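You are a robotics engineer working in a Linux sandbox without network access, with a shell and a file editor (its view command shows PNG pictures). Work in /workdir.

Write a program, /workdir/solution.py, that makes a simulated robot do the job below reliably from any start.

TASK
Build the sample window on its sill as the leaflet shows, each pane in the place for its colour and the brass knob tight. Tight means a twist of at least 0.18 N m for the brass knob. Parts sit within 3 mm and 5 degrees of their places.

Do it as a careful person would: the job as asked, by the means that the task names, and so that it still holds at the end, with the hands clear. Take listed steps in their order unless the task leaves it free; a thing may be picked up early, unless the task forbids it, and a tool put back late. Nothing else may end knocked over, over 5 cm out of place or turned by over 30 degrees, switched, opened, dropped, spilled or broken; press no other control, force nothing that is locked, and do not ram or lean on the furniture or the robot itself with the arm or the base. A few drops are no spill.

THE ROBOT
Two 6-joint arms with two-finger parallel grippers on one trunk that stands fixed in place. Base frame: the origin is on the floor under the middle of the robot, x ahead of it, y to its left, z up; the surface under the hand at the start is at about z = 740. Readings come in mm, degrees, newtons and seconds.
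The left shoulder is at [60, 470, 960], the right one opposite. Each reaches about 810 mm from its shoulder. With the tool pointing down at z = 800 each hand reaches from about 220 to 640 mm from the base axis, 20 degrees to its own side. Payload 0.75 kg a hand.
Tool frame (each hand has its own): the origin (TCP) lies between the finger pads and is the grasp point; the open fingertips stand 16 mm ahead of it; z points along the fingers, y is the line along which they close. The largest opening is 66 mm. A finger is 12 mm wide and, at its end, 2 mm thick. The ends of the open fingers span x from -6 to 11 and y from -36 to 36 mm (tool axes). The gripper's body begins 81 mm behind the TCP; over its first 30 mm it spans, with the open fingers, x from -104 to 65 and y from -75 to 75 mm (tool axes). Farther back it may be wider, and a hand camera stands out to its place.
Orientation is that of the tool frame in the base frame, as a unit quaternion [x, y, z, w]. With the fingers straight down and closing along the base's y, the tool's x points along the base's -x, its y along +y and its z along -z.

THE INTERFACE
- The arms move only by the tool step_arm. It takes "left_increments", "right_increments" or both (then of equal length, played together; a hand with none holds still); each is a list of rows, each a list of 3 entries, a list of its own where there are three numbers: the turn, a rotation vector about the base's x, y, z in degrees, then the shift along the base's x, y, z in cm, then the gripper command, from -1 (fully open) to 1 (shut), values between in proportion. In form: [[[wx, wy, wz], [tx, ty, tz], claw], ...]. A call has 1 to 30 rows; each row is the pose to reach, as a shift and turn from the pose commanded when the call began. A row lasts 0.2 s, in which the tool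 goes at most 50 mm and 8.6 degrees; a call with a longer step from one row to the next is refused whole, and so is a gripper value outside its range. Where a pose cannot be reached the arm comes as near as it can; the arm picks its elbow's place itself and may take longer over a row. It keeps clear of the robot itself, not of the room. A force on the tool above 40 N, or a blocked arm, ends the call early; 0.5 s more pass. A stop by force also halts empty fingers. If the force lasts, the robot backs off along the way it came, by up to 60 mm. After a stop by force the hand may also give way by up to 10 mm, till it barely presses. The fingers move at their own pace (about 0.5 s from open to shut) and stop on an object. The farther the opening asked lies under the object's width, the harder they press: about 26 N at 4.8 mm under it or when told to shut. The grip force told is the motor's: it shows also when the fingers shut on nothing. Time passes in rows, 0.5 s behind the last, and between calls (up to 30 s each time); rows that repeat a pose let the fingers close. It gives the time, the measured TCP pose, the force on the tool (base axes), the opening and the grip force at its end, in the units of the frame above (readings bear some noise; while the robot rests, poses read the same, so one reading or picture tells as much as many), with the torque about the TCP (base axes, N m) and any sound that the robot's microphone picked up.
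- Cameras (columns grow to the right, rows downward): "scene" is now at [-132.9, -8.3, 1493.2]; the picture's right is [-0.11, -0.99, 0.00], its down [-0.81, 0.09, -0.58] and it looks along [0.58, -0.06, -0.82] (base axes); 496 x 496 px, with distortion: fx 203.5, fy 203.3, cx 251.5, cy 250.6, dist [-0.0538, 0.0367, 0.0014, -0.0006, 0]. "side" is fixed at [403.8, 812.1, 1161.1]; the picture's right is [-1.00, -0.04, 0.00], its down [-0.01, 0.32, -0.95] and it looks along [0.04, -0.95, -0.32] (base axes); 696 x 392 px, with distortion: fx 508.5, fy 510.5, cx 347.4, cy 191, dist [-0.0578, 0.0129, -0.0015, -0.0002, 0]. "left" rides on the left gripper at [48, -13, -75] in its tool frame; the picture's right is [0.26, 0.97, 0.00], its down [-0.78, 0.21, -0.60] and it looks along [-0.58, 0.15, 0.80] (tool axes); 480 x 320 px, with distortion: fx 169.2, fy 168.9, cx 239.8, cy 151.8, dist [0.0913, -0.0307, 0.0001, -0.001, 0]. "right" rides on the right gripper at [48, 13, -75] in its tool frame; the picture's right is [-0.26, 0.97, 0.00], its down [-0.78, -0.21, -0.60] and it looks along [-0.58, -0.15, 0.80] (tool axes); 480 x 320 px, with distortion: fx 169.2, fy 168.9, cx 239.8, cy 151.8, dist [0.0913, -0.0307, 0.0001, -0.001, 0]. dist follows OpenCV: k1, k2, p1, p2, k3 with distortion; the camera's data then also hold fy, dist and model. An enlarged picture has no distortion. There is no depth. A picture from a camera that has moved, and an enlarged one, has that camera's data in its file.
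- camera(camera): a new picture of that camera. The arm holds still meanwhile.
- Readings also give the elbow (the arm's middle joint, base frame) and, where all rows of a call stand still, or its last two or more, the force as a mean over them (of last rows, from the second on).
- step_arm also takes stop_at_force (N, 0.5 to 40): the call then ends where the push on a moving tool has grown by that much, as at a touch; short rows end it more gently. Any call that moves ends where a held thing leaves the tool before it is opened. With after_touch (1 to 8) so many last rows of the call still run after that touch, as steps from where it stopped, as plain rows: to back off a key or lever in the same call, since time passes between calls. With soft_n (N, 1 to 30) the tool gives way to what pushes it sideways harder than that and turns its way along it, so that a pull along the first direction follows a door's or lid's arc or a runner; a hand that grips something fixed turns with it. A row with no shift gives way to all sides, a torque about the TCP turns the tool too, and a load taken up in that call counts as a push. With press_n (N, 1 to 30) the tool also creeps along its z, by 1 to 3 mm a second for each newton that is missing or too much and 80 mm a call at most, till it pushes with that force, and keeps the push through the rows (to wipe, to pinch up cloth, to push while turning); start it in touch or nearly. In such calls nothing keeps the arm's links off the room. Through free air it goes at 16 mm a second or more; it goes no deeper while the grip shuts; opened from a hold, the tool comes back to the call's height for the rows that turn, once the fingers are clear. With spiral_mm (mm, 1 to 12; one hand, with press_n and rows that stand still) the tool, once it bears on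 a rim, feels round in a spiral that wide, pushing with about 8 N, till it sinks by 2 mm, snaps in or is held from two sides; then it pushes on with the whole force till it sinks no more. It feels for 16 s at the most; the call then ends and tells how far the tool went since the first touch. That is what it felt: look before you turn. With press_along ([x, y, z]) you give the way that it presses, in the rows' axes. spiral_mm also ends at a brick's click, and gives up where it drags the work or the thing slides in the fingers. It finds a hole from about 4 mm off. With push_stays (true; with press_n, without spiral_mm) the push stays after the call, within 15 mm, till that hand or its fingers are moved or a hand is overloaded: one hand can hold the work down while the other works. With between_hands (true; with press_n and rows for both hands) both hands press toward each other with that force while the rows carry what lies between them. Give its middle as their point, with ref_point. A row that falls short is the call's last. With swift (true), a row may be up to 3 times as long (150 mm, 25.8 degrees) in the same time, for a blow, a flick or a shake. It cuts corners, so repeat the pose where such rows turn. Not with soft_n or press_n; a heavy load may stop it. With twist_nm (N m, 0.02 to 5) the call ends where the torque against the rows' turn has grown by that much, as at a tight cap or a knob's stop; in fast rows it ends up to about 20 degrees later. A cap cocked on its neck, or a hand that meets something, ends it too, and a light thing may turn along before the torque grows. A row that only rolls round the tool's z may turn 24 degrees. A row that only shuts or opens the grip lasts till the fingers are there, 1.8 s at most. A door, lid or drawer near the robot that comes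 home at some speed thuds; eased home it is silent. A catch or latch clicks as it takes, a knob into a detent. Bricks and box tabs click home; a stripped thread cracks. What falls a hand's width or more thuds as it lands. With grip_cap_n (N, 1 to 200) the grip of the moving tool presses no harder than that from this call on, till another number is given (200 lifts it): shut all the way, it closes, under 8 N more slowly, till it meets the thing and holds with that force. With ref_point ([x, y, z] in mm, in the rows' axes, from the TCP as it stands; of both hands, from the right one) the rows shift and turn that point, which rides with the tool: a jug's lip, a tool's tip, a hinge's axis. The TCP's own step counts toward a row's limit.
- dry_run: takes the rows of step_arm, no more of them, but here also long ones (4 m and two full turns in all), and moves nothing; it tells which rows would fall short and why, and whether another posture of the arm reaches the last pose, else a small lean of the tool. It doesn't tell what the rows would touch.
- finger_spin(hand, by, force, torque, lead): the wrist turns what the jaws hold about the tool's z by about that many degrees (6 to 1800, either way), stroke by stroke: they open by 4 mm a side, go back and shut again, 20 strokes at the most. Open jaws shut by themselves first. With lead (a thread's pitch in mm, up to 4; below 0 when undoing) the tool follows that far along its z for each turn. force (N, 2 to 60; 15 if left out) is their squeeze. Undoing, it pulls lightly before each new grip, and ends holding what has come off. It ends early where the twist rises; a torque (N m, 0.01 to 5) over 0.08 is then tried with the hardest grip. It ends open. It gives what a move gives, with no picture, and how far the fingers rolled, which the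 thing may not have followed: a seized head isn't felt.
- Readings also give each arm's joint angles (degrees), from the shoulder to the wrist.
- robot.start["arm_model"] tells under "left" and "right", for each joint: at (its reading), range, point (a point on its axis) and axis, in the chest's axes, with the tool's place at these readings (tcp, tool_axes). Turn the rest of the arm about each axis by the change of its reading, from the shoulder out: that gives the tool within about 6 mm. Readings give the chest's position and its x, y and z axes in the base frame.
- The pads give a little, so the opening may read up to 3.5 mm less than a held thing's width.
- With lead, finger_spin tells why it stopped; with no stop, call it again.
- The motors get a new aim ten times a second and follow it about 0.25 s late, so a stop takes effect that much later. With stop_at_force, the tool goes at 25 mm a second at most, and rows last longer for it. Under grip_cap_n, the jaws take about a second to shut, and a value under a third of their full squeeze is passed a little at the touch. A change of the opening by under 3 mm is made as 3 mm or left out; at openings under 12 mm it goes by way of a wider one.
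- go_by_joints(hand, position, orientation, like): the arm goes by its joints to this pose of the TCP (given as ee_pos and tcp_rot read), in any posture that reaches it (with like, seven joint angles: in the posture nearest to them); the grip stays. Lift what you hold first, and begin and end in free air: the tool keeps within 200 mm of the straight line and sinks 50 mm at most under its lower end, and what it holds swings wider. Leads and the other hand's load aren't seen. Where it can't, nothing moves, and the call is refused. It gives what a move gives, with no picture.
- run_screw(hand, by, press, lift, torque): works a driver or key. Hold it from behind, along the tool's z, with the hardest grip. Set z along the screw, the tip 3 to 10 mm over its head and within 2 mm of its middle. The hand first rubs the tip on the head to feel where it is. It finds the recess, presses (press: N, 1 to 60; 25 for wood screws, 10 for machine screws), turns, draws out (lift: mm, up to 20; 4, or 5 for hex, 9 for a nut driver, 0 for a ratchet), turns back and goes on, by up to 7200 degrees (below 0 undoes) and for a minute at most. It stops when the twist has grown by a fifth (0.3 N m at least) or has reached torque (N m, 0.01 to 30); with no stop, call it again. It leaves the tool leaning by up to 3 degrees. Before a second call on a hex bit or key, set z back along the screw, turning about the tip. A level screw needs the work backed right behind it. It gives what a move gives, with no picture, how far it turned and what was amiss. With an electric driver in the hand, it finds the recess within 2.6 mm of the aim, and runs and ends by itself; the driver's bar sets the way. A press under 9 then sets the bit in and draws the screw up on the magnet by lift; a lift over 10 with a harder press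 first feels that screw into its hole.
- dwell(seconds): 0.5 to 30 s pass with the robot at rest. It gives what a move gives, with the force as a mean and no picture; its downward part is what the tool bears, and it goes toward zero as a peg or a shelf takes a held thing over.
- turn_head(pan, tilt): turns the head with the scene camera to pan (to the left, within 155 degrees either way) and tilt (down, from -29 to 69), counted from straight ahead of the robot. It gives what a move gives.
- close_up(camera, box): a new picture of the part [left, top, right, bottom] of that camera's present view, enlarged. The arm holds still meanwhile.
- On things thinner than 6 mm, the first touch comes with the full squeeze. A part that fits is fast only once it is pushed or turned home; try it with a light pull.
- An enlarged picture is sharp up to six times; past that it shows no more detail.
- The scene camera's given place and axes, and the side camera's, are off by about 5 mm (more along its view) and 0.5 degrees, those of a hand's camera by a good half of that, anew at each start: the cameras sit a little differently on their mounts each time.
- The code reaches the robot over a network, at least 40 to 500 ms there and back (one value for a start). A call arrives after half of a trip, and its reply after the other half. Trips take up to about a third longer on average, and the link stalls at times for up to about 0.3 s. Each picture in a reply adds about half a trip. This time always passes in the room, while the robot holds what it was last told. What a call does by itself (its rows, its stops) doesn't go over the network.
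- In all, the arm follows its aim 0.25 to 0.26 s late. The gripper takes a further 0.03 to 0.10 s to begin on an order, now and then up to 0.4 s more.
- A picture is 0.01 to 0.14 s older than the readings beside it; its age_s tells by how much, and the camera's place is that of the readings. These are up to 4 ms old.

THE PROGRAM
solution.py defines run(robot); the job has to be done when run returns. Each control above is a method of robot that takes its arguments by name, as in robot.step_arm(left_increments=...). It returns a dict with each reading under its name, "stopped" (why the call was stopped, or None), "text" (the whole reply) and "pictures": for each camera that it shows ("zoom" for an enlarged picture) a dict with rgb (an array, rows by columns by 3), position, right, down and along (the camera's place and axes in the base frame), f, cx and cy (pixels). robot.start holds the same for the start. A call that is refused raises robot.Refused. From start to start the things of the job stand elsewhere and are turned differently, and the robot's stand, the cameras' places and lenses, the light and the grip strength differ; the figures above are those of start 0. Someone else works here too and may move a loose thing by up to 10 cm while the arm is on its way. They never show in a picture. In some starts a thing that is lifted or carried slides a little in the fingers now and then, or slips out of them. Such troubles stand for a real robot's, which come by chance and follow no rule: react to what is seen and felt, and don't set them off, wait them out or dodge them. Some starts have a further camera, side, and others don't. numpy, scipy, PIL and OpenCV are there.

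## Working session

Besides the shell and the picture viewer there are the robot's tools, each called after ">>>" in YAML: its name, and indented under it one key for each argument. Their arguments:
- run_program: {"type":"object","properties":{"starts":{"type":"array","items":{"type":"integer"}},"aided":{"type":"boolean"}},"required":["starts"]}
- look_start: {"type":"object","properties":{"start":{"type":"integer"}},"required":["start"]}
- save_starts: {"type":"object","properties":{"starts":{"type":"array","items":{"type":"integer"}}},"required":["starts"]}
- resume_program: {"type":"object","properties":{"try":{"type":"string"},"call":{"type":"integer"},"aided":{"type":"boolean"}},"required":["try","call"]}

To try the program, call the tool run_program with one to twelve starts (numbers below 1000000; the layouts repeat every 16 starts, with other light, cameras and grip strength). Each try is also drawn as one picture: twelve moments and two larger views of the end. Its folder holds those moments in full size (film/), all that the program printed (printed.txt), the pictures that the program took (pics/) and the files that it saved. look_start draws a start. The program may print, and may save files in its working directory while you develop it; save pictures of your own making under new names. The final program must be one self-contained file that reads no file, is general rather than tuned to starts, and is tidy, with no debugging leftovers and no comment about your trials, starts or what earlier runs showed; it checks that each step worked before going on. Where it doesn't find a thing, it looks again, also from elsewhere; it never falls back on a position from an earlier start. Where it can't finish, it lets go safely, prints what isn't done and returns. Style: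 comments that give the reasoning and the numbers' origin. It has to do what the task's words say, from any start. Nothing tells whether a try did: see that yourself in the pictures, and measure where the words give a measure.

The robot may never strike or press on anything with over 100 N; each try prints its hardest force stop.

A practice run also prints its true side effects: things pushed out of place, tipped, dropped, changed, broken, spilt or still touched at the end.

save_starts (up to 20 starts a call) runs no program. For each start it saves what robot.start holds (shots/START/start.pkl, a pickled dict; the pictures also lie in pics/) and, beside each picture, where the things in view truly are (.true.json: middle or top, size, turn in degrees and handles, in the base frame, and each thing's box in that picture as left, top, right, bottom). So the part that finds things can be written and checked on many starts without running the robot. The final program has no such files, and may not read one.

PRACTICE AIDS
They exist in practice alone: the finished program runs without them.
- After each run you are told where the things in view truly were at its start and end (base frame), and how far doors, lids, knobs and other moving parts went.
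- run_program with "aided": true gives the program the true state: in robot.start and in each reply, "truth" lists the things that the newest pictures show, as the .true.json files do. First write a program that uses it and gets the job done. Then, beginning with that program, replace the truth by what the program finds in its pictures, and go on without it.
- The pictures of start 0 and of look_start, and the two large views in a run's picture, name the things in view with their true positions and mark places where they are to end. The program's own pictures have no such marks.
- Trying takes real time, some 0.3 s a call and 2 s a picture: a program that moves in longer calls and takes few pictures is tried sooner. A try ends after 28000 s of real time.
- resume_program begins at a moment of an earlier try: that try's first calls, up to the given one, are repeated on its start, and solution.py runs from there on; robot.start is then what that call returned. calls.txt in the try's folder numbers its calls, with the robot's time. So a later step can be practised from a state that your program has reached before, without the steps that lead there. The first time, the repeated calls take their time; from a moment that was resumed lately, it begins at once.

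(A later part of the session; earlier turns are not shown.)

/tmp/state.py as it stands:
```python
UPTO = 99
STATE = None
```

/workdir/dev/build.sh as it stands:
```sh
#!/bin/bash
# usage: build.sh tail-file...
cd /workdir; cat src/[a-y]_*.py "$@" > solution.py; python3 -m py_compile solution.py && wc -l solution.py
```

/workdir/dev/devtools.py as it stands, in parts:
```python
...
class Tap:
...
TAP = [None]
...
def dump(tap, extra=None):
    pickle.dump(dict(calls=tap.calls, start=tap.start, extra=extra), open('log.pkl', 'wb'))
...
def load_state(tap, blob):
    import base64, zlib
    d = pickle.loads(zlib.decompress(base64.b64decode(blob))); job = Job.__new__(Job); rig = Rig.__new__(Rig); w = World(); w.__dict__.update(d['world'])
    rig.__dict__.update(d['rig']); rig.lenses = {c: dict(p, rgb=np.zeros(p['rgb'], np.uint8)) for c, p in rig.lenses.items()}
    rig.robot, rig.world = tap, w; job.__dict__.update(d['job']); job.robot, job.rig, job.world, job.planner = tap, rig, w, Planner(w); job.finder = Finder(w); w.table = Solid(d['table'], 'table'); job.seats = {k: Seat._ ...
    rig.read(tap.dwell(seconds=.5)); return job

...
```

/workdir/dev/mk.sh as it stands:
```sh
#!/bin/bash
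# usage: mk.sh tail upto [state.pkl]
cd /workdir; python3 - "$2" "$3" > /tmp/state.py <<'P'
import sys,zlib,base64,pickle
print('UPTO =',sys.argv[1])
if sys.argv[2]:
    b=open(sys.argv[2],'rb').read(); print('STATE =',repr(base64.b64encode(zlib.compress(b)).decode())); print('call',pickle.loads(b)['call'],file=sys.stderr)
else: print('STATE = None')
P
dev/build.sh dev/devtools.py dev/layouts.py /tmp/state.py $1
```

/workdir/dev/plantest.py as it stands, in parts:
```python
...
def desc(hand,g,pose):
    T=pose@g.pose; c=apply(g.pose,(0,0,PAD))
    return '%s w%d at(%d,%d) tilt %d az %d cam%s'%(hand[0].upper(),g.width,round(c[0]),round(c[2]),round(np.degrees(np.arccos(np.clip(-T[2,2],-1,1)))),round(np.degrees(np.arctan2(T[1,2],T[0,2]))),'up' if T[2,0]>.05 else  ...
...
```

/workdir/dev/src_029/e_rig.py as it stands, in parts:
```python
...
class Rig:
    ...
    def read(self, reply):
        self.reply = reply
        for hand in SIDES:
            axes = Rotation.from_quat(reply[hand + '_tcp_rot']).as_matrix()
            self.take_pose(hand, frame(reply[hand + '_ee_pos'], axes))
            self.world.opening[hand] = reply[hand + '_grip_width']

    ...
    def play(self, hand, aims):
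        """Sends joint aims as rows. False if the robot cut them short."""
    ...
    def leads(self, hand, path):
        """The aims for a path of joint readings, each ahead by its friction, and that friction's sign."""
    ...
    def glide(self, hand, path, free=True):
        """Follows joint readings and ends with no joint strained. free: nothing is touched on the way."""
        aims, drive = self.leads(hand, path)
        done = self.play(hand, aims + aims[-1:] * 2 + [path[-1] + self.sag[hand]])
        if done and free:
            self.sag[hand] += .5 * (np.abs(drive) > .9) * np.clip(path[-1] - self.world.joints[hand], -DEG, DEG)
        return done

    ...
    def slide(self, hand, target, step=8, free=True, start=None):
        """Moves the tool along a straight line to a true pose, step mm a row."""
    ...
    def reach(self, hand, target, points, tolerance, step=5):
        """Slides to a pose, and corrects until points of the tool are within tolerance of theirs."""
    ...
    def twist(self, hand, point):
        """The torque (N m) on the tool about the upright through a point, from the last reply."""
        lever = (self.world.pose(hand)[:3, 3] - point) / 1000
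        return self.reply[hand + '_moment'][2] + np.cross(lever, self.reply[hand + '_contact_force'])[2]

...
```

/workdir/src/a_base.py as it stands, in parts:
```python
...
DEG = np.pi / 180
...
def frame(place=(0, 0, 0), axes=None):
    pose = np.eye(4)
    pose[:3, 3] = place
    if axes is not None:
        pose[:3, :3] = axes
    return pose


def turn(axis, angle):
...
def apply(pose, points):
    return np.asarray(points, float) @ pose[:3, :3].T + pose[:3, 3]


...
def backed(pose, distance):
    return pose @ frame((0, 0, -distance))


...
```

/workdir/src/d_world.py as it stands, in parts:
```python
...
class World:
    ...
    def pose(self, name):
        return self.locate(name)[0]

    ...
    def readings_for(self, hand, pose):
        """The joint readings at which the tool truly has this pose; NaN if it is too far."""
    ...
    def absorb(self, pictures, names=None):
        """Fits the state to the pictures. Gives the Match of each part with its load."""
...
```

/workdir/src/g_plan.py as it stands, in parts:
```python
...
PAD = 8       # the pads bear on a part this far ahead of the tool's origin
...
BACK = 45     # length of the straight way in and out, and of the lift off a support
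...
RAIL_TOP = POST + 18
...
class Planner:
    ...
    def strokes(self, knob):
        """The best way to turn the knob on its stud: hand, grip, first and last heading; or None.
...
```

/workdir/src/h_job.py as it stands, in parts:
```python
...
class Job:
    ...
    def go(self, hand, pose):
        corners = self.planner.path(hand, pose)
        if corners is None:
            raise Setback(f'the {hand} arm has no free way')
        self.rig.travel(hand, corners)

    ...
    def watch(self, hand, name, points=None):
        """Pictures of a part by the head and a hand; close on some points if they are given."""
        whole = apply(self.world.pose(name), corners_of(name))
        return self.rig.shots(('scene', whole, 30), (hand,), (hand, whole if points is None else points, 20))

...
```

```bash
cd /workdir && for f in dev/t_k.py dev/t_k2.py dev/t_k3.py dev/t_k4.py dev/knob.py; do echo "## $f"; cat $f | cut -c1-220; done; grep -l finger_spin runs/*/calls.txt
```

```text
## dev/t_k.py
import traceback
def run(robot):
    tap = Tap(robot); TAP[0] = tap
    try:
        job = load_state(tap, STATE); w = job.world; rig = job.rig; P = job.planner; name = 'knob'
        K = lambda h=0: w.pose('mullion') @ frame((0, 0, 165 + h))
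        hand, grip, a, b = [s for s in P.strokes(K()) if s[0] == 'left'][0]
        def tool(h, heading): return frame(K(h)[:3, 3]) @ turn('z', heading) @ grip.pose
        def off(): return apply(inv(K()), w.pose(name)[:3, 3])
        def heading():
            z = w.pose(hand)[:3, 2]; raw = np.arctan2(z[1], z[0]) - np.arctan2(grip.pose[1, 2], grip.pose[0, 2]); return a + .5 - (a + .5 - raw) % (2 * np.pi)
        print(desc(hand, grip, np.eye(4)), a / DEG, b / DEG, heading() / DEG)
        def torques():
            r = rig.reply; M = np.array(r[hand + '_moment']); F = np.array(r[hand + '_contact_force']); fr, mo, _ = w.bent_chain(hand, w.joints[hand]); T = fr[6]
            return mo.T @ np.r_[F / 1000, M + np.cross(T[:3, 3] / 1000, F)]
        def look(slip=.3):
            w.loosen(name, spread(slip, (slip, slip, 0)), frame((0, 0, 15)))
            w.loosen('mullion', spread(.1, .3)); w.loosen('rail', spread(.6, .1)); w.loosen('sill', spread((.3, .3, 0), (0, 0, .3)))
            m = [K(12)[:3, 3]]
            rig.look(('scene', m, 160), (hand, m, 30)); print('    seen', off(), 'sill', np.degrees(np.arctan2(w.pose('sill')[1, 0], w.pose('sill')[0, 0])).round(2))
        def again():
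            rig.grip(hand, 38, 3); w.hand_to(name, 'mullion'); h = off()[2]; t = heading()
            rig.glide(hand, [w.readings_for(hand, tool(h, t)) for t in np.linspace(t, a, int((a - t) / (7 * DEG)) + 2)[1:]])
            rig.reach(hand, tool(h, a), [(0, 0, PAD)], 1.2); rig.grip(hand, 0, 4); w.put(name, 'mullion', frame((0, 0, 165 + h)), spread(.5, .1)); w.hand_to(name, hand)
        for n in range(16):
            h = off()[2] - .5
            path = [w.readings_for(hand, tool(h, t)) for t in np.linspace(a, b, int((a - b) / (3 * DEG)) + 1)[1:]]
            ok = rig.glide(hand, path, False, twist_nm=.2); print('stroke', n, ok, 'heading', heading() / DEG, torques(), rig.reply['text'].split('\n')[-1] if not ok else ''); look()
            if not ok and off()[2] < .7: break
            again()
        save_state(job, tap, 'home'); again(); h = off()[2]; aim0 = rig.aim[hand]
        for k in range(1, 40):
            t = a - k * 2 * DEG; q = w.readings_for(hand, tool(h, t)); drive = np.sign(q - w.readings_for(hand, tool(h, t + 2 * DEG)))
            rig.play(hand, [q + rig.sag[hand] + FRICTION * drive] * 2); print('  ', k * 2, round((a - heading()) / DEG, 1), torques(), rig.reply[hand + '_moment'], rig.reply[hand + '_gripper_force'])
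            if k % 10 == 0: look()
    except Exception: traceback.print_exc(file=__import__('sys').stdout)
    dump(tap); print('\n' * 3000)
## dev/t_k2.py
import traceback
def run(robot):
    tap = Tap(robot); TAP[0] = tap
    try:
        job = load_state(tap, STATE); w = job.world; rig = job.rig; P = job.planner; name = 'knob'
        K = lambda h=0: w.pose('mullion') @ frame((0, 0, 165 + h))
        hand, grip, a, b = [s for s in P.strokes(K()) if s[0] == 'left'][0]
        def tool(h, heading): return frame(K(h)[:3, 3]) @ turn('z', heading) @ grip.pose
        def off(): return apply(inv(K()), w.pose(name)[:3, 3])
        def heading():
            z = w.pose(hand)[:3, 2]; raw = np.arctan2(z[1], z[0]) - np.arctan2(grip.pose[1, 2], grip.pose[0, 2]); return a + .5 - (a + .5 - raw) % (2 * np.pi)
        print(desc(hand, grip, np.eye(4)), a / DEG, b / DEG, heading() / DEG)
        def torques():
            r = rig.reply; M = np.array(r[hand + '_moment']); F = np.array(r[hand + '_contact_force']); fr, mo, _ = w.bent_chain(hand, w.joints[hand]); T = fr[6]
            return mo.T @ np.r_[F / 1000, M + np.cross(T[:3, 3] / 1000, F)]
        def look(slip=.3):
            w.loosen(name, spread(slip, (slip, slip, 0)), frame((0, 0, 15)))
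            w.loosen('mullion', spread(.1, .3)); w.loosen('rail', spread(.6, .1)); w.loosen('sill', spread((.3, .3, 0), (0, 0, .3)))
            m = [K(12)[:3, 3]]
            rig.look(('scene', m, 160), (hand, m, 30)); print('    seen', off(), 'sill', np.degrees(np.arctan2(w.pose('sill')[1, 0], w.pose('sill')[0, 0])).round(2))
        def again():
            rig.grip(hand, 38, 3); w.hand_to(name, 'mullion'); h = off()[2]; t = heading()
            rig.glide(hand, [w.readings_for(hand, tool(h, t)) for t in np.linspace(t, a, int((a - t) / (7 * DEG)) + 2)[1:]])
            rig.reach(hand, tool(h, a), [(0, 0, PAD)], 1.2); rig.grip(hand, 0, 4); w.put(name, 'mullion', frame((0, 0, 165 + h)), spread(.5, .1)); w.hand_to(name, hand)
        def truth(what='knob'):
            t = [x for x in rig.reply.get('truth', []) if what in x['name']]
            return (t[0]['yaw'], t[0]['centre'], t[0]['foot_top_z']) if t else None
        for n in range(3):
            again(); h = off()[2]
            for k in range(1, 31):
                t = a - k * 3 * DEG; q = w.readings_for(hand, tool(h, t)); drive = np.sign(q - w.readings_for(hand, tool(h, t + 3 * DEG)))
                rig.play(hand, [q + rig.sag[hand] + FRICTION * drive] * 2); print('  ', k * 3, round((a - heading()) / DEG, 1), rig.reply[hand + '_moment'], rig.reply[hand + '_contact_force'], truth(), (truth('sill') or 
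            look(); save_state(job, tap, 's%d' % n)
        rig.grip(hand, 40, 3); rig.slide(hand, backed(w.pose(hand), 45))
    except Exception: traceback.print_exc(file=__import__('sys').stdout)
    dump(tap); print('\n' * 3000)
## dev/t_k3.py
import traceback
def run(robot):
    tap = Tap(robot); TAP[0] = tap
    try:
        job = load_state(tap, STATE); w = job.world; rig = job.rig; P = job.planner; name = 'knob'
        K = lambda h=0: w.pose('mullion') @ frame((0, 0, 165 + h))
        hand, grip, a, b = [s for s in P.strokes(K()) if s[0] == 'left'][0]
        def tool(h, heading): return frame(K(h)[:3, 3]) @ turn('z', heading) @ grip.pose
        def off(): return apply(inv(K()), w.pose(name)[:3, 3])
        def heading():
            z = w.pose(hand)[:3, 2]; raw = np.arctan2(z[1], z[0]) - np.arctan2(grip.pose[1, 2], grip.pose[0, 2]); return a + .5 - (a + .5 - raw) % (2 * np.pi)
        print(desc(hand, grip, np.eye(4)), a / DEG, b / DEG, heading() / DEG)
        def torques():
            r = rig.reply; M = np.array(r[hand + '_moment']); F = np.array(r[hand + '_contact_force']); fr, mo, _ = w.bent_chain(hand, w.joints[hand]); T = fr[6]
            return mo.T @ np.r_[F / 1000, M + np.cross(T[:3, 3] / 1000, F)]
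        def look(slip=.3):
            w.loosen(name, spread(slip, (slip, slip, 0)), frame((0, 0, 15)))
            w.loosen('mullion', spread(.1, .3)); w.loosen('rail', spread(.6, .1)); w.loosen('sill', spread((.3, .3, 0), (0, 0, .3)))
            m = [K(12)[:3, 3]]
            rig.look(('scene', m, 160), (hand, m, 30)); print('    seen', off(), 'sill', np.degrees(np.arctan2(w.pose('sill')[1, 0], w.pose('sill')[0, 0])).round(2))
        def again():
            rig.grip(hand, 38, 3); w.hand_to(name, 'mullion'); h = off()[2]; t = heading()
            rig.glide(hand, [w.readings_for(hand, tool(h, t)) for t in np.linspace(t, a, int((a - t) / (7 * DEG)) + 2)[1:]])
            rig.reach(hand, tool(h, a), [(0, 0, PAD)], 1.2); rig.grip(hand, 0, 4); w.put(name, 'mullion', frame((0, 0, 165 + h)), spread(.5, .1)); w.hand_to(name, hand)
        def truth(what='knob'):
            t = [x for x in rig.reply.get('truth', []) if what in x['name']]
            return (t[0]['yaw'], t[0]['centre'], t[0]['foot_top_z']) if t else None
        def G(tilt, depth, z, flip=None):
            for fl in (0, np.pi):
                for sg in (1, -1):
                    g = Grip(backed(frame((0, 0, z)) @ turn('z', fl) @ turn('y', np.pi - sg * tilt * DEG), depth), 27.4)
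                    if g.pose[0, 2] > 0 and (g.pose[2, 0] < 0) == (flip is None): return g
        rig.grip(hand, 40, 3); w.put(name, 'mullion', frame((0, 0, 165)), spread(.5, .1))
        for tilt, depth, z, step in ((50, 8, 16, 1), (50, 8, 16, 3), (50, 8, 16, 7), (50, 12, 16, 3), (50, 2, 16, 3), (50, -5, 16, 3), (70, 8, 16, 3), (70, 0, 16, 3), (40, 8, 16, 3)):
            grip = G(tilt, depth, z); found = P.strokes(K(), [(hand, grip)])
            if not found: print('none', tilt, depth); continue
            _, _, a, b = found[0]; b = max(b, a - 60 * DEG)
            rig.slide(hand, backed(w.pose(hand), 40)); job.go(hand, backed(tool(0, a), 40)); w.loosen(name, spread(1, .1)); job.watch(hand, name)
            rig.reach(hand, tool(0, a), [(0, 0, PAD)], 1.2); rig.grip(hand, 0, 5); y0 = truth(); wd = w.opening[hand]
            path = [w.readings_for(hand, tool(0, t)) for t in np.linspace(a, b, int((a - b) / (step * DEG)) + 1)[1:]]
            ok = rig.glide(hand, path, False); print('tilt', tilt, 'depth', depth, 'step', step, 'sweep', round((a - b) / DEG), y0, '->', truth(), 'width', wd, w.opening[hand], rig.reply[hand + '_gripper_force'])
            job.watch(hand, name); rig.grip(hand, 42, 3)
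        rig.slide(hand, backed(w.pose(hand), 45))
    except Exception: traceback.print_exc(file=__import__('sys').stdout)
    dump(tap); print('\n' * 3000)
## dev/t_k4.py
import traceback
def run(robot):
    tap = Tap(robot); TAP[0] = tap
    try:
        job = load_state(tap, STATE); w = job.world; rig = job.rig; P = job.planner; name = 'knob'
        K = lambda h=0: w.pose('mullion') @ frame((0, 0, 165 + h))
        hand, grip, a, b = [s for s in P.strokes(K()) if s[0] == 'left'][0]
        def tool(h, heading): return frame(K(h)[:3, 3]) @ turn('z', heading) @ grip.pose
        def off(): return apply(inv(K()), w.pose(name)[:3, 3])
        def heading():
            z = w.pose(hand)[:3, 2]; raw = np.arctan2(z[1], z[0]) - np.arctan2(grip.pose[1, 2], grip.pose[0, 2]); return a + .5 - (a + .5 - raw) % (2 * np.pi)
        print(desc(hand, grip, np.eye(4)), a / DEG, b / DEG, heading() / DEG)
        def torques():
            r = rig.reply; M = np.array(r[hand + '_moment']); F = np.array(r[hand + '_contact_force']); fr, mo, _ = w.bent_chain(hand, w.joints[hand]); T = fr[6]
            return mo.T @ np.r_[F / 1000, M + np.cross(T[:3, 3] / 1000, F)]
        def look(slip=.3):
            w.loosen(name, spread(slip, (slip, slip, 0)), frame((0, 0, 15)))
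            w.loosen('mullion', spread(.1, .3)); w.loosen('rail', spread(.6, .1)); w.loosen('sill', spread((.3, .3, 0), (0, 0, .3)))
            m = [K(12)[:3, 3]]
            rig.look(('scene', m, 160), (hand, m, 30)); print('    seen', off(), 'sill', np.degrees(np.arctan2(w.pose('sill')[1, 0], w.pose('sill')[0, 0])).round(2))
        def again():
            rig.grip(hand, 38, 3); w.hand_to(name, 'mullion'); h = off()[2]; t = heading()
            rig.glide(hand, [w.readings_for(hand, tool(h, t)) for t in np.linspace(t, a, int((a - t) / (7 * DEG)) + 2)[1:]])
            rig.reach(hand, tool(h, a), [(0, 0, PAD)], 1.2); rig.grip(hand, 0, 4); w.put(name, 'mullion', frame((0, 0, 165 + h)), spread(.5, .1)); w.hand_to(name, hand)
        def truth(what='knob'):
            t = [x for x in rig.reply.get('truth', []) if what in x['name']]
            return (t[0]['yaw'], t[0]['centre'], t[0]['foot_top_z']) if t else None
        for shut, nm, step in ((0, .02, 3), (0, .05, 3), (0, .1, 3), (1, .05, 2), (1, .1, 2), (1, .13, 2), (1, .16, 2), (1, .18, 2), (1, .2, 2), (1, .23, 2), (1, .26, 2), (1, .18, 6), (1, .22, 6)):
            rig.grip(hand, 40, 3); w.put(name, 'mullion', frame((0, 0, 165)), spread(.5, .1)); t = heading()
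            rig.glide(hand, [w.readings_for(hand, tool(0, t)) for t in np.linspace(t, a, int(abs(a - t) / (7 * DEG)) + 2)[1:]])
            rig.reach(hand, tool(0, a), [(0, 0, PAD)], 1.5)
            if shut: rig.grip(hand, 0, 4)
            b = a - 50 * DEG
            ok = rig.glide(hand, [w.readings_for(hand, tool(0, t)) for t in np.linspace(a, b, int((a - b) / (step * DEG)) + 1)[1:]], False, twist_nm=nm)
            print('shut', shut, 'nm', nm, 'step', step, 'done', ok, 'turned', round((a - heading()) / DEG, 1), truth(), rig.reply[hand + '_moment'])
        rig.grip(hand, 40, 3); rig.slide(hand, backed(w.pose(hand), 45))
    except Exception: traceback.print_exc(file=__import__('sys').stdout)
    dump(tap); print('\n' * 3000)
## dev/knob.py
__name__='x'; exec(open('/workdir/dev/tr.py').read())
L=pickle.load(open(sys.argv[1]+'/log.pkl','rb')); a,b=int(sys.argv[2]),int(sys.argv[3]); off=int(os.environ.get('OFF',0))
for i in range(a,b+1):
    k,arg,r=L['calls'][i-1-off]
    if k!='step_arm': continue
    w=world_of([l for l in L['looks'] if l['call']>=i or l is L['looks'][-1]][0])
    h='left' if 'left_increments' in arg else 'right'; rows=arg[h+'_increments']
    w.joints[h]=q=inverse(h,frame(r[h+'_ee_pos'],Rotation.from_quat(r[h+'_tcp_rot']).as_matrix()))
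    T=w.pose(h); d=apply(T,(0,0,PAD))-apply(w.pose('mullion'),(0,0,RAIL_TOP+16)); 
    print(i,'%2d'%len(rows),'w%4.1f'%r[h+'_grip_width'],'pad',d.round(1),'tool axes',(T[:3,:3].T@d).round(1),'head %4.0f'%np.degrees(np.arctan2(T[1,1],T[0,1])),'q',(q/DEG).round(0),'F',r[h+'_contact_force'],'Mz',r[h+'_mo
```

```bash
cd /workdir && for r in 019 020 021 022 023 024; do echo "## $r"; grep -v '^$\|  look' runs/${r}_start0/printed.txt | cut -c1-190 | awk 'NR<=26' ; done 2>/dev/null | head -150
```

```text
## 019
L w27 at(0,16) tilt 50 az 0 camdn 0.0 -95.0
     reach [-0.92  2.02 -2.45]
     reach [0.88 0.43 1.01]
   width 27.4 off [-2.12 -0.19  0.17 -0.08 -0.11 -0.31]
    seen [-0.6  -4.04 34.1 ] tilt [ 2.14 -0.32] mullion [-0.24  0.09] [-4.7, 4.8, -3.0] [0.23, 0.0, 0.23]
  swoop [ 1.28  0.42 16.89]
    seen [ 1.23  0.59 16.55] tilt [0.07 0.75] mullion [-0.41  0.06] [-0.6, 0.5, 4.0] [0.1, 0.24, 0.21]
  swoop [-0.08 -0.81 19.81]
    seen [-0.1  -0.71 19.6 ] tilt [0.4  0.21] mullion [-0.51  0.07] [2.0, -3.4, 4.4] [0.08, 0.22, 0.23]
  swoop [-0.88  0.34 14.33]
  swoop [-0.06  0.45 10.71]
    seen [-0.13 -0.    6.61] tilt [0.53 0.1 ] mullion [-0.37  0.03] [3.7, -5.9, 5.2] [0.15, 0.2, 0.2]
    seen [-0.15  0.12  5.92] tilt [0.5  0.14] mullion [ 0.06 -0.02] [5.3, -10.1, 6.8] [0.06, 0.25, 0.22]
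== on (call 721, 836 s)
stroke 0 hand says [ 1.11 -0.28  8.27]
    seen [0.56 0.14 5.45] tilt [-0.55 -0.7 ] mullion [0.02 0.46] [-11.5, 5.9, -1.3] [-0.16, -0.07, 0.24]
    seen [0.21 0.28 5.03] tilt [ 0.06 -2.41] mullion [0.14 0.08] [-8.7, 5.5, -0.9] [-0.15, -0.02, 0.12]
     reach [-1.02 -1.14 -1.88]
     reach [-0.59 -0.21 -0.79]
   width 27.0
stroke 1 hand says [-0.4   0.8   4.98]
    seen [0.98 0.23 4.97] tilt [ 0.03 -0.26] mullion [0.52 0.64] [-0.3, -0.2, 0.2] [-0.05, 0.13, -0.09]
    seen [ 0.27 -0.04  4.7 ] tilt [-0.5 -2. ] mullion [0.28 0.1 ] [-19.8, 12.9, -4.5] [-0.23, -0.08, 0.2]
     reach [0.54 1.64 1.53]
     reach [ 0.29  0.41 -1.17]
   width 27.4
## 020
stroke 0 True heading -89.91843768994397 [-1.69  0.57  1.81 -0.04  2.03 -0.07] 
    seen [ 0.43 -0.17  3.68] sill -90.0
Traceback (most recent call last):
  File "solution.py", line 1425, in run
    again()
    ~~~~~^^
  File "solution.py", line 1418, in again
    rig.glide(hand, [w.readings_for(hand, tool(h, t)) for t in np.linspace(t, a, int((a - t) / (7 * DEG)) + 2)[1:]])
    ~~~~~~~~~^^^^^^^^^^^^^^^^^^^^^^^^^^^^^^^^^^^^^^^^^^^^^^^^^^^^^^^^^^^^^^^^^^^^^^^^^^^^^^^^^^^^^^^^^^^^^^^^^^^^^^^
  File "solution.py", line 715, in glide
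    drive = np.clip(drive + (q - last) / (.08 * DEG), -1, 1)
                             ~~^~~~~~
TypeError: unsupported operand type(s) for -: 'NoneType' and 'float'
## 021
L w27 at(0,16) tilt 50 az 0 camdn 360.0 270.0 360.0158214723149
stroke 0 True heading 270.08513390446967 [-3.14  0.2   3.12 -0.19  3.67 -0.07] 
    seen [0.76 0.   3.56] sill -90.02
     reach [-0.25  1.34  2.93]
     reach [-0.18 -1.4   0.45]
     reach [-0.07 -0.06  0.42]
stroke 1 True heading 270.1754334953259 [ 0.43  0.11  0.06 -0.05  0.14 -0.06] 
    seen [-0.46 -0.05  4.32] sill -89.98
     reach [ 0.35  0.83 -0.13]
stroke 2 True heading 269.71660142286964 [-1.06 -0.2   0.9  -0.19  1.21 -0.05] 
    seen [ 0.28 -0.45  2.95] sill -90.12
     reach [-0.88 -0.49 -0.7 ]
stroke 3 True heading 269.7661276403717 [-4.74  0.51  4.79 -0.04  5.52  0.02] 
    seen [-0.12 -0.5   3.71] sill -90.0
     reach [ 0.42 -0.09 -0.68]
stroke 4 True heading 269.9074382938036 [-3.19 -0.41  2.65  0.03  3.4   0.08] 
    seen [-0.1  -0.14  1.51] sill -90.11
     reach [ 0.06 -0.37 -0.93]
stroke 5 True heading 269.92483781835443 [-3.69  0.55  4.49  0.14  4.95  0.03] 
    seen [-0.77 -0.11  1.63] sill -90.07
     reach [ 0.8   1.01 -0.1 ]
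     reach [-2.15 -0.73 -1.02]
     reach [-0.1   0.41  0.59]
stroke 6 True heading 270.0223573522886 [-0.68 -0.44 -0.05 -0.29  0.1  -0.04] 
    seen [0.11 0.37 2.62] sill -90.09
     reach [ 1.13 -0.66 -2.55]
## 022
L w27 at(0,16) tilt 50 az 0 camdn 0.0 -95.0 0.14025376734323936
     reach [-0.56  1.09  1.32]
     reach [ 0.08 -0.45  4.69]
     reach [-0.29 -1.76  0.55]
     reach [-0.61 -0.85 -2.47]
     reach [-0.39 -0.84 -0.87]
   3 3.1 [0.2, -0.07, 0.25] [12.8, -22.0, -0.1] (-151.0, [525.0, -7.0, 947.0], [935.0, 959.0]) -90.0
   6 6.2 [0.23, 0.04, 0.27] [15.3, -26.6, -0.4] (-155.0, [525.0, -8.0, 947.0], [935.0, 959.0]) -90.0
   9 9.2 [0.22, -0.03, 0.25] [16.2, -26.5, 0.3] (-157.0, [524.0, -7.0, 947.0], [935.0, 959.0]) -90.0
   12 12.4 [0.2, -0.05, 0.23] [16.5, -24.5, 0.7] (-160.0, [524.0, -7.0, 947.0], [935.0, 959.0]) -90.0
   15 15.3 [0.33, -0.02, 0.21] [14.9, -23.2, 0.1] (-164.0, [524.0, -8.0, 947.0], [935.0, 959.0]) -90.0
   18 18.2 [0.29, 0.02, 0.23] [15.1, -23.2, -0.6] (-166.0, [524.0, -8.0, 947.0], [935.0, 959.0]) -90.0
   21 21.3 [0.24, -0.02, 0.21] [14.6, -22.3, -0.2] (-170.0, [524.0, -7.0, 947.0], [935.0, 959.0]) -90.0
   24 24.3 [0.23, -0.01, 0.23] [13.8, -20.8, -0.1] (-172.0, [524.0, -7.0, 947.0], [935.0, 959.0]) -90.0
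   27 27.4 [0.3, 0.04, 0.17] [13.0, -19.5, -1.8] (-176.0, [524.0, -7.0, 947.0], [935.0, 959.0]) -90.0
   30 30.3 [-0.08, -0.18, -0.07] [9.3, -13.0, -2.9] (-179.0, [524.0, -7.0, 947.0], [935.0, 959.0]) -90.0
   33 33.1 [0.24, 0.16, 0.15] [14.2, -21.0, -1.0] (179.0, [524.0, -7.0, 947.0], [935.0, 959.0]) -90.0
   36 36.4 [0.28, 0.21, 0.17] [16.9, -20.3, -0.2] (175.0, [525.0, -7.0, 947.0], [935.0, 959.0]) -90.0
   39 39.1 [0.34, 0.13, 0.12] [15.6, -20.4, -0.8] (173.0, [524.0, -7.0, 947.0], [935.0, 959.0]) -90.0
   42 42.0 [0.37, 0.12, 0.09] [16.5, -20.3, 0.0] (170.0, [524.0, -7.0, 947.0], [935.0, 959.0]) -90.0
   45 45.3 [0.25, 0.16, 0.03] [16.6, -20.9, -0.5] (166.0, [524.0, -7.0, 947.0], [935.0, 959.0]) -90.0
   48 48.3 [-0.21, -0.2, 0.08] [-15.4, 14.9, 0.2] (163.0, [523.0, -7.0, 947.0], [935.0, 959.0]) -90.0
   51 50.9 [-0.16, -0.28, 0.05] [-15.6, 12.0, 0.3] (160.0, [523.0, -7.0, 947.0], [935.0, 959.0]) -90.0
   54 53.7 [-0.1, -0.26, 0.1] [-17.3, 11.6, -0.3] (158.0, [523.0, -7.0, 947.0], [935.0, 959.0]) -90.0
   57 56.7 [-0.1, -0.32, 0.13] [-17.0, 11.9, 0.8] (155.0, [523.0, -7.0, 947.0], [935.0, 960.0]) -90.0
   60 60.0 [0.13, -0.06, 0.04] [-10.9, 8.5, -0.4] (151.0, [523.0, -7.0, 948.0], [935.0, 960.0]) -90.0
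## 023
L w27 at(0,16) tilt 50 az 0 camdn 0.0 -95.0 -89.86220198540116
     reach [ 0.27  0.42 -3.66]
     reach [-0.07  0.24 -1.83]
tilt 50 depth 8 step 1 sweep 60 (36.0, [524.0, -9.0, 947.0], [935.0, 959.0]) -> (30.0, [524.0, -9.0, 947.0], [936.0, 959.0]) width 27.0 27.4 25.9
     reach [ 0.21 -0.57  1.77]
     reach [-0.43  1.07 -1.4 ]
     reach [ 1.19 -0.68  5.41]
     reach [ 0.55 -0.27  2.37]
tilt 50 depth 8 step 3 sweep 60 (31.0, [524.0, -10.0, 947.0], [935.0, 959.0]) -> (29.0, [521.0, -9.0, 947.0], [935.0, 960.0]) width 27.0 27.4 25.7
     reach [-0.31  0.06 -3.95]
     reach [ 0.42 -0.89 -1.99]
     reach [ 0.44  0.87 -0.93]
tilt 50 depth 8 step 7 sweep 60 (31.0, [524.0, -9.0, 947.0], [935.0, 959.0]) -> (28.0, [525.0, -10.0, 947.0], [935.0, 959.0]) width 27.0 27.4 26.0
     reach [-0.44 -1.34 -0.89]
     reach [-0.63 -0.7  -2.64]
     reach [-0.58  0.62 -0.34]
tilt 50 depth 12 step 3 sweep 60 (29.0, [525.0, -9.0, 947.0], [935.0, 959.0]) -> (27.0, [527.0, -10.0, 947.0], [935.0, 959.0]) width 27.0 27.0 25.8
     reach [-0.56  0.17  1.15]
tilt 50 depth 2 step 3 sweep 20 (29.0, [525.0, -10.0, 947.0], [935.0, 959.0]) -> (27.0, [524.0, -10.0, 947.0], [935.0, 959.0]) width 27.0 25.8 25.8
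none 50 -5
     reach [ 0.51 -0.31 -3.24]
     reach [ 0.65  0.73 -0.33]
tilt 70 depth 8 step 3 sweep 35 (28.0, [524.0, -10.0, 949.0], [937.0, 960.0]) -> (27.0, [521.0, -9.0, 947.0], [935.0, 959.0]) width 27.4 27.0 25.8
     reach [0.77 0.2  0.46]
tilt 70 depth 0 step 3 sweep 25 (28.0, [524.0, -10.0, 947.0], [935.0, 959.0]) -> (27.0, [519.0, -9.0, 947.0], [935.0, 959.0]) width 24.7 23.6 26.0
     reach [ 0.43  0.24 -0.84]
## 024
L w27 at(0,16) tilt 50 az 0 camdn 0.0 -95.0 -89.86245598217225
     reach [ 0.14 -0.76 -2.21]
     reach [-0.33  0.43  1.01]
shut 0 nm 0.02 step 3 done True turned 49.8 (36.0, [525.0, -10.0, 947.0], [935.0, 958.0]) [-0.22, -0.18, 0.09]
     reach [-0.78 -1.07 -2.51]
     reach [-0.53 -0.16  1.21]
shut 0 nm 0.05 step 3 done True turned 49.9 (36.0, [525.0, -10.0, 947.0], [935.0, 958.0]) [-0.29, -0.17, 0.06]
     reach [ 0.16 -1.12  0.26]
shut 0 nm 0.1 step 3 done True turned 49.7 (36.0, [525.0, -10.0, 947.0], [935.0, 958.0]) [-0.25, -0.16, 0.07]
     reach [-0.46 -1.81 -0.56]
     reach [0.07 0.27 0.49]
   #1033 step_arm stopped in row 3 (left hand): the torque grew by the amount asked; the commanded pose is now the measured one ['stopped in row 3 (left hand): the torque grew by the amount 
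shut 1 nm 0.05 step 2 done False turned 1.4 (36.0, [524.0, -9.0, 950.0], [938.0, 962.0]) [-0.36, -0.01, -0.19]
     reach [ 0.03 -0.3   5.29]
     reach [ 0.23 -0.61  5.39]
     reach [ 0.31 -0.32  3.31]
     reach [ 0.5  -1.27  1.95]
shut 1 nm 0.1 step 2 done True turned 51.0 (31.0, [527.0, -10.0, 947.0], [935.0, 959.0]) [-0.04, -0.13, 0.19]
     reach [ 0.25 -1.87 -0.98]
     reach [-0.15  0.79 -1.94]
shut 1 nm 0.13 step 2 done True turned 51.1 (30.0, [522.0, -9.0, 948.0], [935.0, 960.0]) [0.23, 0.26, -0.02]
     reach [-0.46  0.35 -1.21]
   #1052 step_arm stopped in row 4 (left hand): the torque grew by the amount asked; the commanded pose is now the measured one ['stopped in row 4 (left hand): the torque grew by the amount 
shut 1 nm 0.16 step 2 done False turned 6.9 (30.0, [524.0, -10.0, 947.0], [935.0, 959.0]) [-0.14, -0.23, -0.2]
     reach [ 0.1  -1.88  2.55]
     reach [-0.65 -0.25 -0.52]
```

```bash
cd /workdir && grep -v '^$\|  look\|reach' runs/022_start0/printed.txt | cut -c1-150 | sed -n 22,100p; grep -v '^$\|  look\|reach\|   #' runs/024_start0/printed.txt | cut -c1-150 | tail -9
```

```text
   63 63.0 [-0.03, -0.24, 0.16] [-17.8, 12.7, -0.4] (148.0, [523.0, -7.0, 948.0], [935.0, 960.0]) -90.0
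   66 65.8 [-0.02, -0.28, 0.17] [-18.0, 12.5, 0.0] (145.0, [523.0, -7.0, 948.0], [935.0, 960.0]) -90.0
   69 69.1 [0.02, -0.39, 0.17] [-18.8, 11.4, -0.3] (142.0, [523.0, -7.0, 948.0], [935.0, 960.0]) -90.0
   72 71.7 [-0.04, -0.3, 0.19] [-19.4, 13.0, 0.1] (140.0, [522.0, -7.0, 948.0], [936.0, 960.0]) -90.0
   75 75.1 [-0.19, -0.21, 0.25] [-20.5, 12.8, -0.1] (136.0, [523.0, -7.0, 948.0], [936.0, 960.0]) -90.0
   78 77.9 [0.02, -0.33, 0.24] [-20.6, 13.8, -0.2] (134.0, [523.0, -7.0, 948.0], [936.0, 960.0]) -90.0
   81 81.0 [0.06, -0.18, 0.19] [-16.4, 8.9, -0.4] (131.0, [523.0, -7.0, 948.0], [936.0, 960.0]) -90.0
   84 83.9 [-0.01, -0.34, 0.22] [-22.5, 13.7, 0.4] (128.0, [523.0, -7.0, 948.0], [936.0, 960.0]) -90.0
   87 86.8 [0.04, -0.24, 0.25] [-24.2, 15.0, -0.4] (125.0, [524.0, -7.0, 948.0], [936.0, 960.0]) -90.0
   90 89.8 [-0.04, -0.24, 0.26] [-25.7, 15.2, -0.7] (122.0, [523.0, -7.0, 948.0], [936.0, 960.0]) -90.0
    seen [-0.13 -1.48 -1.37] sill -90.15
== s0 (call 976, 1314 s)
   3 3.3 [0.31, -0.03, 0.26] [16.9, -27.9, 0.8] (118.0, [525.0, -9.0, 947.0], [935.0, 959.0]) -90.0
   6 6.1 [0.25, -0.08, 0.24] [17.1, -27.6, 0.0] (116.0, [525.0, -8.0, 947.0], [935.0, 959.0]) -90.0
   9 9.4 [0.26, 0.01, 0.28] [16.5, -25.7, -0.8] (112.0, [524.0, -8.0, 947.0], [935.0, 959.0]) -90.0
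   12 12.1 [0.32, 0.12, 0.27] [16.6, -24.9, -1.0] (110.0, [524.0, -8.0, 947.0], [935.0, 959.0]) -90.0
   15 15.3 [0.17, 0.1, 0.26] [15.8, -23.5, -0.8] (106.0, [524.0, -9.0, 947.0], [935.0, 959.0]) -90.0
   18 18.2 [0.24, 0.14, 0.29] [15.0, -23.2, -0.7] (104.0, [524.0, -8.0, 947.0], [935.0, 959.0]) -90.0
   21 21.1 [0.29, -0.07, 0.19] [13.6, -20.4, -3.1] (101.0, [525.0, -9.0, 947.0], [935.0, 959.0]) -90.0
   24 24.3 [0.36, 0.06, 0.23] [14.2, -21.0, -1.5] (97.0, [524.0, -9.0, 947.0], [935.0, 959.0]) -90.0
   27 27.1 [0.26, 0.2, 0.21] [15.2, -22.6, -2.1] (94.0, [524.0, -9.0, 947.0], [935.0, 959.0]) -90.0
   30 30.4 [0.21, 0.15, 0.15] [13.2, -18.7, -2.2] (91.0, [524.0, -9.0, 947.0], [935.0, 959.0]) -90.0
   33 33.3 [0.34, -0.09, 0.21] [10.4, -14.2, -3.4] (88.0, [523.0, -9.0, 947.0], [935.0, 959.0]) -90.0
   36 36.1 [0.4, 0.07, 0.15] [15.1, -20.5, -2.3] (85.0, [523.0, -9.0, 947.0], [935.0, 959.0]) -90.0
   39 39.0 [0.38, 0.13, 0.14] [13.0, -17.2, -3.1] (83.0, [524.0, -9.0, 947.0], [935.0, 959.0]) -90.0
   42 42.3 [0.32, 0.03, 0.09] [13.0, -17.3, -3.5] (79.0, [524.0, -9.0, 947.0], [935.0, 959.0]) -90.0
   45 45.4 [0.4, 0.15, 0.04] [16.2, -20.1, -1.4] (76.0, [524.0, -9.0, 947.0], [935.0, 959.0]) -90.0
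   48 48.1 [-0.12, -0.41, 0.11] [-10.7, 8.0, -0.6] (73.0, [523.0, -9.0, 947.0], [935.0, 959.0]) -90.0
   51 51.2 [-0.02, -0.32, 0.12] [-16.1, 11.3, 0.7] (70.0, [523.0, -9.0, 947.0], [935.0, 959.0]) -90.0
   54 54.2 [-0.04, -0.34, 0.17] [-13.6, 9.5, 0.1] (67.0, [523.0, -9.0, 947.0], [935.0, 959.0]) -90.0
   57 57.2 [0.01, -0.3, 0.2] [-16.4, 11.0, -1.0] (64.0, [523.0, -9.0, 947.0], [935.0, 959.0]) -90.0
   60 60.4 [0.07, -0.37, 0.16] [-16.9, 11.2, -0.6] (61.0, [523.0, -9.0, 947.0], [935.0, 959.0]) -90.0
   63 63.1 [-0.1, -0.33, 0.18] [-17.9, 11.3, -0.4] (58.0, [523.0, -9.0, 947.0], [935.0, 959.0]) -90.0
   66 66.1 [0.08, -0.36, 0.26] [-17.3, 11.3, 0.3] (55.0, [523.0, -9.0, 947.0], [935.0, 959.0]) -90.0
   69 69.1 [0.03, -0.22, 0.25] [-13.9, 7.9, 0.7] (52.0, [523.0, -9.0, 947.0], [935.0, 959.0]) -90.0
   72 72.0 [-0.06, -0.38, 0.3] [-18.7, 10.3, -0.5] (50.0, [523.0, -9.0, 947.0], [935.0, 959.0]) -90.0
   75 75.0 [-0.03, -0.42, 0.29] [-19.0, 11.1, 0.6] (47.0, [523.0, -9.0, 947.0], [935.0, 959.0]) -90.0
   78 78.0 [-0.16, -0.27, 0.35] [-19.3, 11.2, -0.7] (44.0, [523.0, -9.0, 947.0], [935.0, 959.0]) -90.0
   81 80.8 [-0.04, -0.28, 0.39] [-21.5, 11.3, -0.3] (41.0, [523.0, -9.0, 947.0], [935.0, 959.0]) -90.0
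   84 83.8 [-0.28, -0.18, 0.43] [-23.2, 12.6, 0.7] (38.0, [523.0, -9.0, 947.0], [935.0, 959.0]) -90.0
   87 86.9 [-0.06, -0.29, 0.43] [-22.6, 13.6, 0.4] (36.0, [523.0, -9.0, 947.0], [935.0, 959.0]) -90.0
   90 89.8 [-0.03, -0.2, 0.47] [-24.4, 14.0, 0.7] (34.0, [524.0, -9.0, 947.0], [935.0, 959.0]) -90.0
    seen [ 0.55 -1.22 -1.76] sill -90.54
== s1 (call 1012, 1355 s)
   3 3.3 [0.16, 0.04, 0.42] [15.9, -29.1, 0.4] (34.0, [524.0, -10.0, 947.0], [935.0, 959.0]) -90.0
   6 6.1 [0.15, 0.19, 0.38] [16.5, -26.3, 1.9] (34.0, [524.0, -10.0, 947.0], [935.0, 959.0]) -90.0
   9 9.0 [0.15, 0.21, 0.41] [16.6, -26.2, 0.4] (34.0, [524.0, -10.0, 947.0], [935.0, 959.0]) -90.0
   12 12.1 [0.29, 0.0, 0.47] [13.4, -22.5, 0.0] (34.0, [525.0, -10.0, 947.0], [935.0, 959.0]) -90.0
   15 14.9 [0.25, 0.0, 0.46] [15.3, -24.7, -0.4] (33.0, [525.0, -10.0, 947.0], [935.0, 959.0]) -90.0
   18 18.2 [0.28, 0.02, 0.39] [14.4, -22.4, -0.7] (33.0, [525.0, -10.0, 947.0], [935.0, 959.0]) -90.0
   21 20.5 [0.25, 0.01, 0.37] [14.6, -23.2, -1.1] (33.0, [524.0, -10.0, 947.0], [935.0, 959.0]) -90.0
   24 24.0 [0.31, 0.05, 0.3] [14.7, -23.1, -1.0] (33.0, [524.0, -10.0, 947.0], [935.0, 959.0]) -90.0
   27 27.0 [0.28, 0.02, 0.31] [14.8, -22.3, -1.5] (33.0, [523.0, -10.0, 947.0], [935.0, 959.0]) -90.0
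   30 30.1 [0.31, 0.03, 0.29] [15.1, -20.7, -0.8] (33.0, [523.0, -10.0, 947.0], [935.0, 959.0]) -90.0
   33 33.1 [0.33, 0.05, 0.29] [14.8, -20.9, -0.8] (33.0, [522.0, -9.0, 947.0], [935.0, 959.0]) -90.0
   36 36.0 [0.33, 0.06, 0.31] [15.2, -21.3, -1.7] (32.0, [522.0, -9.0, 947.0], [935.0, 959.0]) -90.0
   39 38.9 [0.32, 0.05, 0.27] [17.0, -22.2, 0.0] (32.0, [522.0, -9.0, 947.0], [935.0, 959.0]) -90.0
   42 42.2 [0.31, 0.13, 0.14] [16.8, -20.8, -0.2] (32.0, [522.0, -9.0, 947.0], [935.0, 959.0]) -90.0
   45 44.9 [0.31, 0.08, 0.18] [13.3, -17.2, -2.8] (32.0, [523.0, -9.0, 947.0], [935.0, 959.0]) -90.0
   48 48.0 [-0.02, -0.29, 0.23] [-15.9, 12.8, 0.0] (32.0, [523.0, -10.0, 947.0], [935.0, 959.0]) -90.0
   51 50.9 [-0.12, -0.32, 0.25] [-16.0, 13.4, 0.0] (32.0, [523.0, -10.0, 947.0], [935.0, 959.0]) -90.0
   54 54.1 [0.03, -0.2, 0.26] [-9.2, 6.4, 0.4] (31.0, [524.0, -10.0, 947.0], [935.0, 959.0]) -90.0
   57 56.9 [-0.03, -0.33, 0.32] [-17.6, 12.8, 0.4] (31.0, [524.0, -10.0, 947.0], [935.0, 959.0]) -90.0
   60 60.0 [-0.09, -0.27, 0.31] [-16.2, 12.3, 0.3] (31.0, [524.0, -10.0, 947.0], [935.0, 959.0]) -90.0
   63 62.9 [-0.05, -0.29, 0.28] [-17.8, 12.5, 0.0] (31.0, [524.0, -10.0, 947.0], [935.0, 959.0]) -90.0
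   66 65.9 [-0.04, -0.2, 0.26] [-18.1, 13.0, 0.3] (31.0, [524.0, -10.0, 947.0], [935.0, 959.0]) -90.0
   69 69.2 [-0.17, -0.14, 0.31] [-19.7, 12.9, -0.2] (31.0, [525.0, -10.0, 947.0], [935.0, 959.0]) -90.0
   72 71.8 [-0.03, -0.27, 0.35] [-18.9, 13.8, -0.1] (31.0, [524.0, -10.0, 947.0], [935.0, 959.0]) -90.0
   75 75.1 [0.02, -0.32, 0.33] [-19.5, 13.0, -0.3] (30.0, [525.0, -10.0, 947.0], [935.0, 959.0]) -90.0
   78 77.9 [0.03, -0.25, 0.41] [-17.7, 10.6, 0.2] (30.0, [523.0, -10.0, 947.0], [935.0, 959.0]) -90.0
   81 80.7 [-0.03, -0.27, 0.29] [-21.8, 13.4, 0.0] (30.0, [524.0, -10.0, 947.0], [935.0, 959.0]) -90.0
   84 83.9 [0.04, -0.19, 0.38] [-22.4, 14.1, -0.8] (30.0, [524.0, -10.0, 947.0], [935.0, 959.0]) -90.0
   87 86.7 [0.01, -0.32, 0.42] [-23.7, 14.4, -0.8] (30.0, [525.0, -10.0, 947.0], [935.0, 959.0]) -90.0
   90 89.7 [-0.01, -0.17, 0.5] [-18.8, 12.2, -0.1] (29.0, [525.0, -10.0, 947.0], [935.0, 959.0]) -90.0
    seen [-0.15 -1.02 -2.88] sill -90.56
== s2 (call 1050, 1398 s)
shut 1 nm 0.1 step 2 done True turned 51.0 (31.0, [527.0, -10.0, 947.0], [935.0, 959.0]) [-0.04, -0.13, 0.19]
shut 1 nm 0.13 step 2 done True turned 51.1 (30.0, [522.0, -9.0, 948.0], [935.0, 960.0]) [0.23, 0.26, -0.02]
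shut 1 nm 0.16 step 2 done False turned 6.9 (30.0, [524.0, -10.0, 947.0], [935.0, 959.0]) [-0.14, -0.23, -0.2]
shut 1 nm 0.18 step 2 done False turned 19.0 (30.0, [521.0, -8.0, 948.0], [936.0, 960.0]) [-0.21, -0.01, -0.16]
shut 1 nm 0.2 step 2 done False turned 18.9 (29.0, [521.0, -9.0, 947.0], [935.0, 959.0]) [-0.05, -0.05, -0.07]
shut 1 nm 0.23 step 2 done True turned 51.0 (27.0, [521.0, -9.0, 948.0], [935.0, 960.0]) [-0.16, -0.21, 0.13]
shut 1 nm 0.26 step 2 done True turned 51.1 (26.0, [522.0, -8.0, 948.0], [936.0, 960.0]) [0.41, 0.24, 0.07]
shut 1 nm 0.18 step 6 done False turned 43.6 (28.0, [526.0, -10.0, 947.0], [935.0, 959.0]) [-0.32, -0.03, -0.15]
shut 1 nm 0.22 step 6 done True turned 49.8 (25.0, [526.0, -9.0, 948.0], [936.0, 959.0]) [0.18, 0.23, 0.06]
```

```bash
cd /workdir && cat > dev/t_k5.py <<'P'
import traceback
def run(robot):
    tap = Tap(robot); TAP[0] = tap
    try:
        job = load_state(tap, STATE); w = job.world; rig = job.rig; P = job.planner
        stud = lambda h=0: apply(w.pose('mullion'), (0, 0, RAIL_TOP + h))
        hand, grip, first, last = P.strokes(stud()); print(desc(hand, grip, np.eye(4)), first / DEG, last / DEG)
        mid = first - 130 * DEG
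        tool = lambda h, sink=0: frame(stud(-sink)) @ turn('z', mid - h * DEG) @ grip.pose
        def yaw():
            t = [x for x in rig.reply.get('truth', []) if 'knob' in x['name']]
            return t[0]['yaw'] if t else None
        def cap(n): rig.read(tap.step_arm(**{hand + '_increments': [[[0, 0, 0], [0, 0, 0], rig.claw[hand]]]}, grip_cap_n=n))
        def arc(a, b, step=3): return [w.readings_for(hand, tool(h)) for h in np.linspace(a, b, int(abs(a - b) / step) + 1)[1:]]
        def regrip(a, b):
            rig.grip(hand, 40, 4); rig.glide(hand, arc(a, b, 6)); rig.reach(hand, tool(b), [(0, 0, PAD)], 1.2); rig.grip(hand, 0, 8)
        rig.grip(hand, 44, 3); job.go(hand, backed(tool(0), BACK)); w.absorb(job.watch(hand, 'knob'))
        for back in BACK, 22, 0: rig.reach(hand, backed(tool(0), back), [(0, 0, PAD)], 3)
        print('yaw', yaw(), [x for x in rig.reply.get('truth', []) if 'knob' in x['name']])
        aims = rig.leads(hand, arc(0, 90, 3))[0]; out = []
        for a in aims: rig.play(hand, [a, a]); out.append(rig.twist(hand, stud()))
        print('idle', np.array(out), np.mean(out[2:])); at = 90
        for n in 200, 20, 12, 26:
            cap(200); regrip(at, 100); rig.glide(hand, arc(100, 30), False); print('undone to', yaw())
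            cap(n); regrip(30, 0); print('CAP', n, rig.reply[hand + '_gripper_force'], w.opening[hand])
            for k, a in enumerate(rig.leads(hand, arc(0, 120, 3))[0]):
                rig.play(hand, [a, a]); print('   ', 3 * k + 3, yaw(), '%.2f' % rig.twist(hand, stud()))
            at = 120
            for k in range(5):
                regrip(at, 0); y = yaw(); out = []; aims = rig.leads(hand, arc(0, 48, 3))[0]
                for j in range(4): rig.play(hand, aims[4 * j:4 * j + 4]); out.append(rig.twist(hand, stud()))
                at = 48; print('  slip', y, '->', yaw(), np.array(out), rig.reply[hand + '_gripper_force'])
        cap(200); rig.grip(hand, 40, 3); rig.slide(hand, backed(w.pose(hand), 45))
    except Exception: traceback.print_exc(file=__import__('sys').stdout)
    dump(tap); print('\n' * 3000)
P
dev/mk.sh dev/t_k5.py 99 runs/030_start62/state_end.pkl
```

```text
2425 solution.pycall 1049
```

>>> resume_program:
  try: "030_start62"
  call: 1049
  aided: true

```text
start 62: the program ran to its end; ended at 2567 s after 434 calls; force stops 0; side effects: none; picture: runs/032_start62/film.png
truly, at the start (base frame, mm): window stile middle [393.0, 389.0, 837.0], turned -73.0 degrees; window mullion middle [326.0, 369.0, 845.0], turned -73.0 degrees; window stile middle [259.0, 348.0, 837.0], turned 107.0 degrees; frosted pane middle [491.0, -222.0, 781.0], turned -116.0 degrees; bronze pane middle [401.0, -179.0, 781.0], turned -116.0 degrees; tinted pane middle [536.0, -244.0, 781.0], turned -116.0 degrees; solar pane middle [446.0, -200.0, 781.0], turned -116.0 degrees; glazing bar middle [570.0, 310.0, 748.0], turned -128.0 degrees; glazing bar middle [310.0, -134.0, 748.0], turned -87.0 degrees; head rail middle [306.0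, 116.0, 749.0], turned -92.0 degrees; brass knob middle [228.0, -188.0, 752.0], turned -137.0 degrees; window sill middle [425.0, 90.0, 755.0], turned -90.0 degrees; pane block middle [469.0, -211.0, 750.0], turned -116.0 degrees; post block middle [326.0, 369.0, 754.0], turned -73.0 degrees
truly, at the end (base frame, mm): window stile middle [425.0, -34.0, 840.0], turned 90.0 degrees; window mullion middle [425.0, 90.0, 848.0], turned -92.0 degrees; window stile middle [426.0, 214.0, 839.0], turned -90.0 degrees; frosted pane middle [426.0, 152.0, 802.0], turned -90.0 degrees; bronze pane middle [425.0, 28.0, 802.0], turned -90.0 degrees; tinted pane middle [426.0, 152.0, 884.0], turned -90.0 degrees; solar pane middle [425.0, 28.0, 884.0], turned -90.0 degrees; glazing bar middle [426.0, 152.0, 843.0], turned 90.0 degrees; glazing bar middle [425.0, 28.0, 843.0], turned 90.0 degrees; head rail middle [425.0, 90.0, 926.0], turned -90.0 degrees; brass knob middle [425.0, 90.0, 947.0], turned 67.0 degrees; window sill middle [425.0, 90.0, 755.0], turned -90.0 degrees; leaflet middle [749.0, 13.0, 873.0], turned -91.0 degrees; post block middle [327.0, 368.0, 754.0], turned -72.0 degrees; pane block middle [470.0, -212.0, 750.0], turned -115.0 degrees
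```

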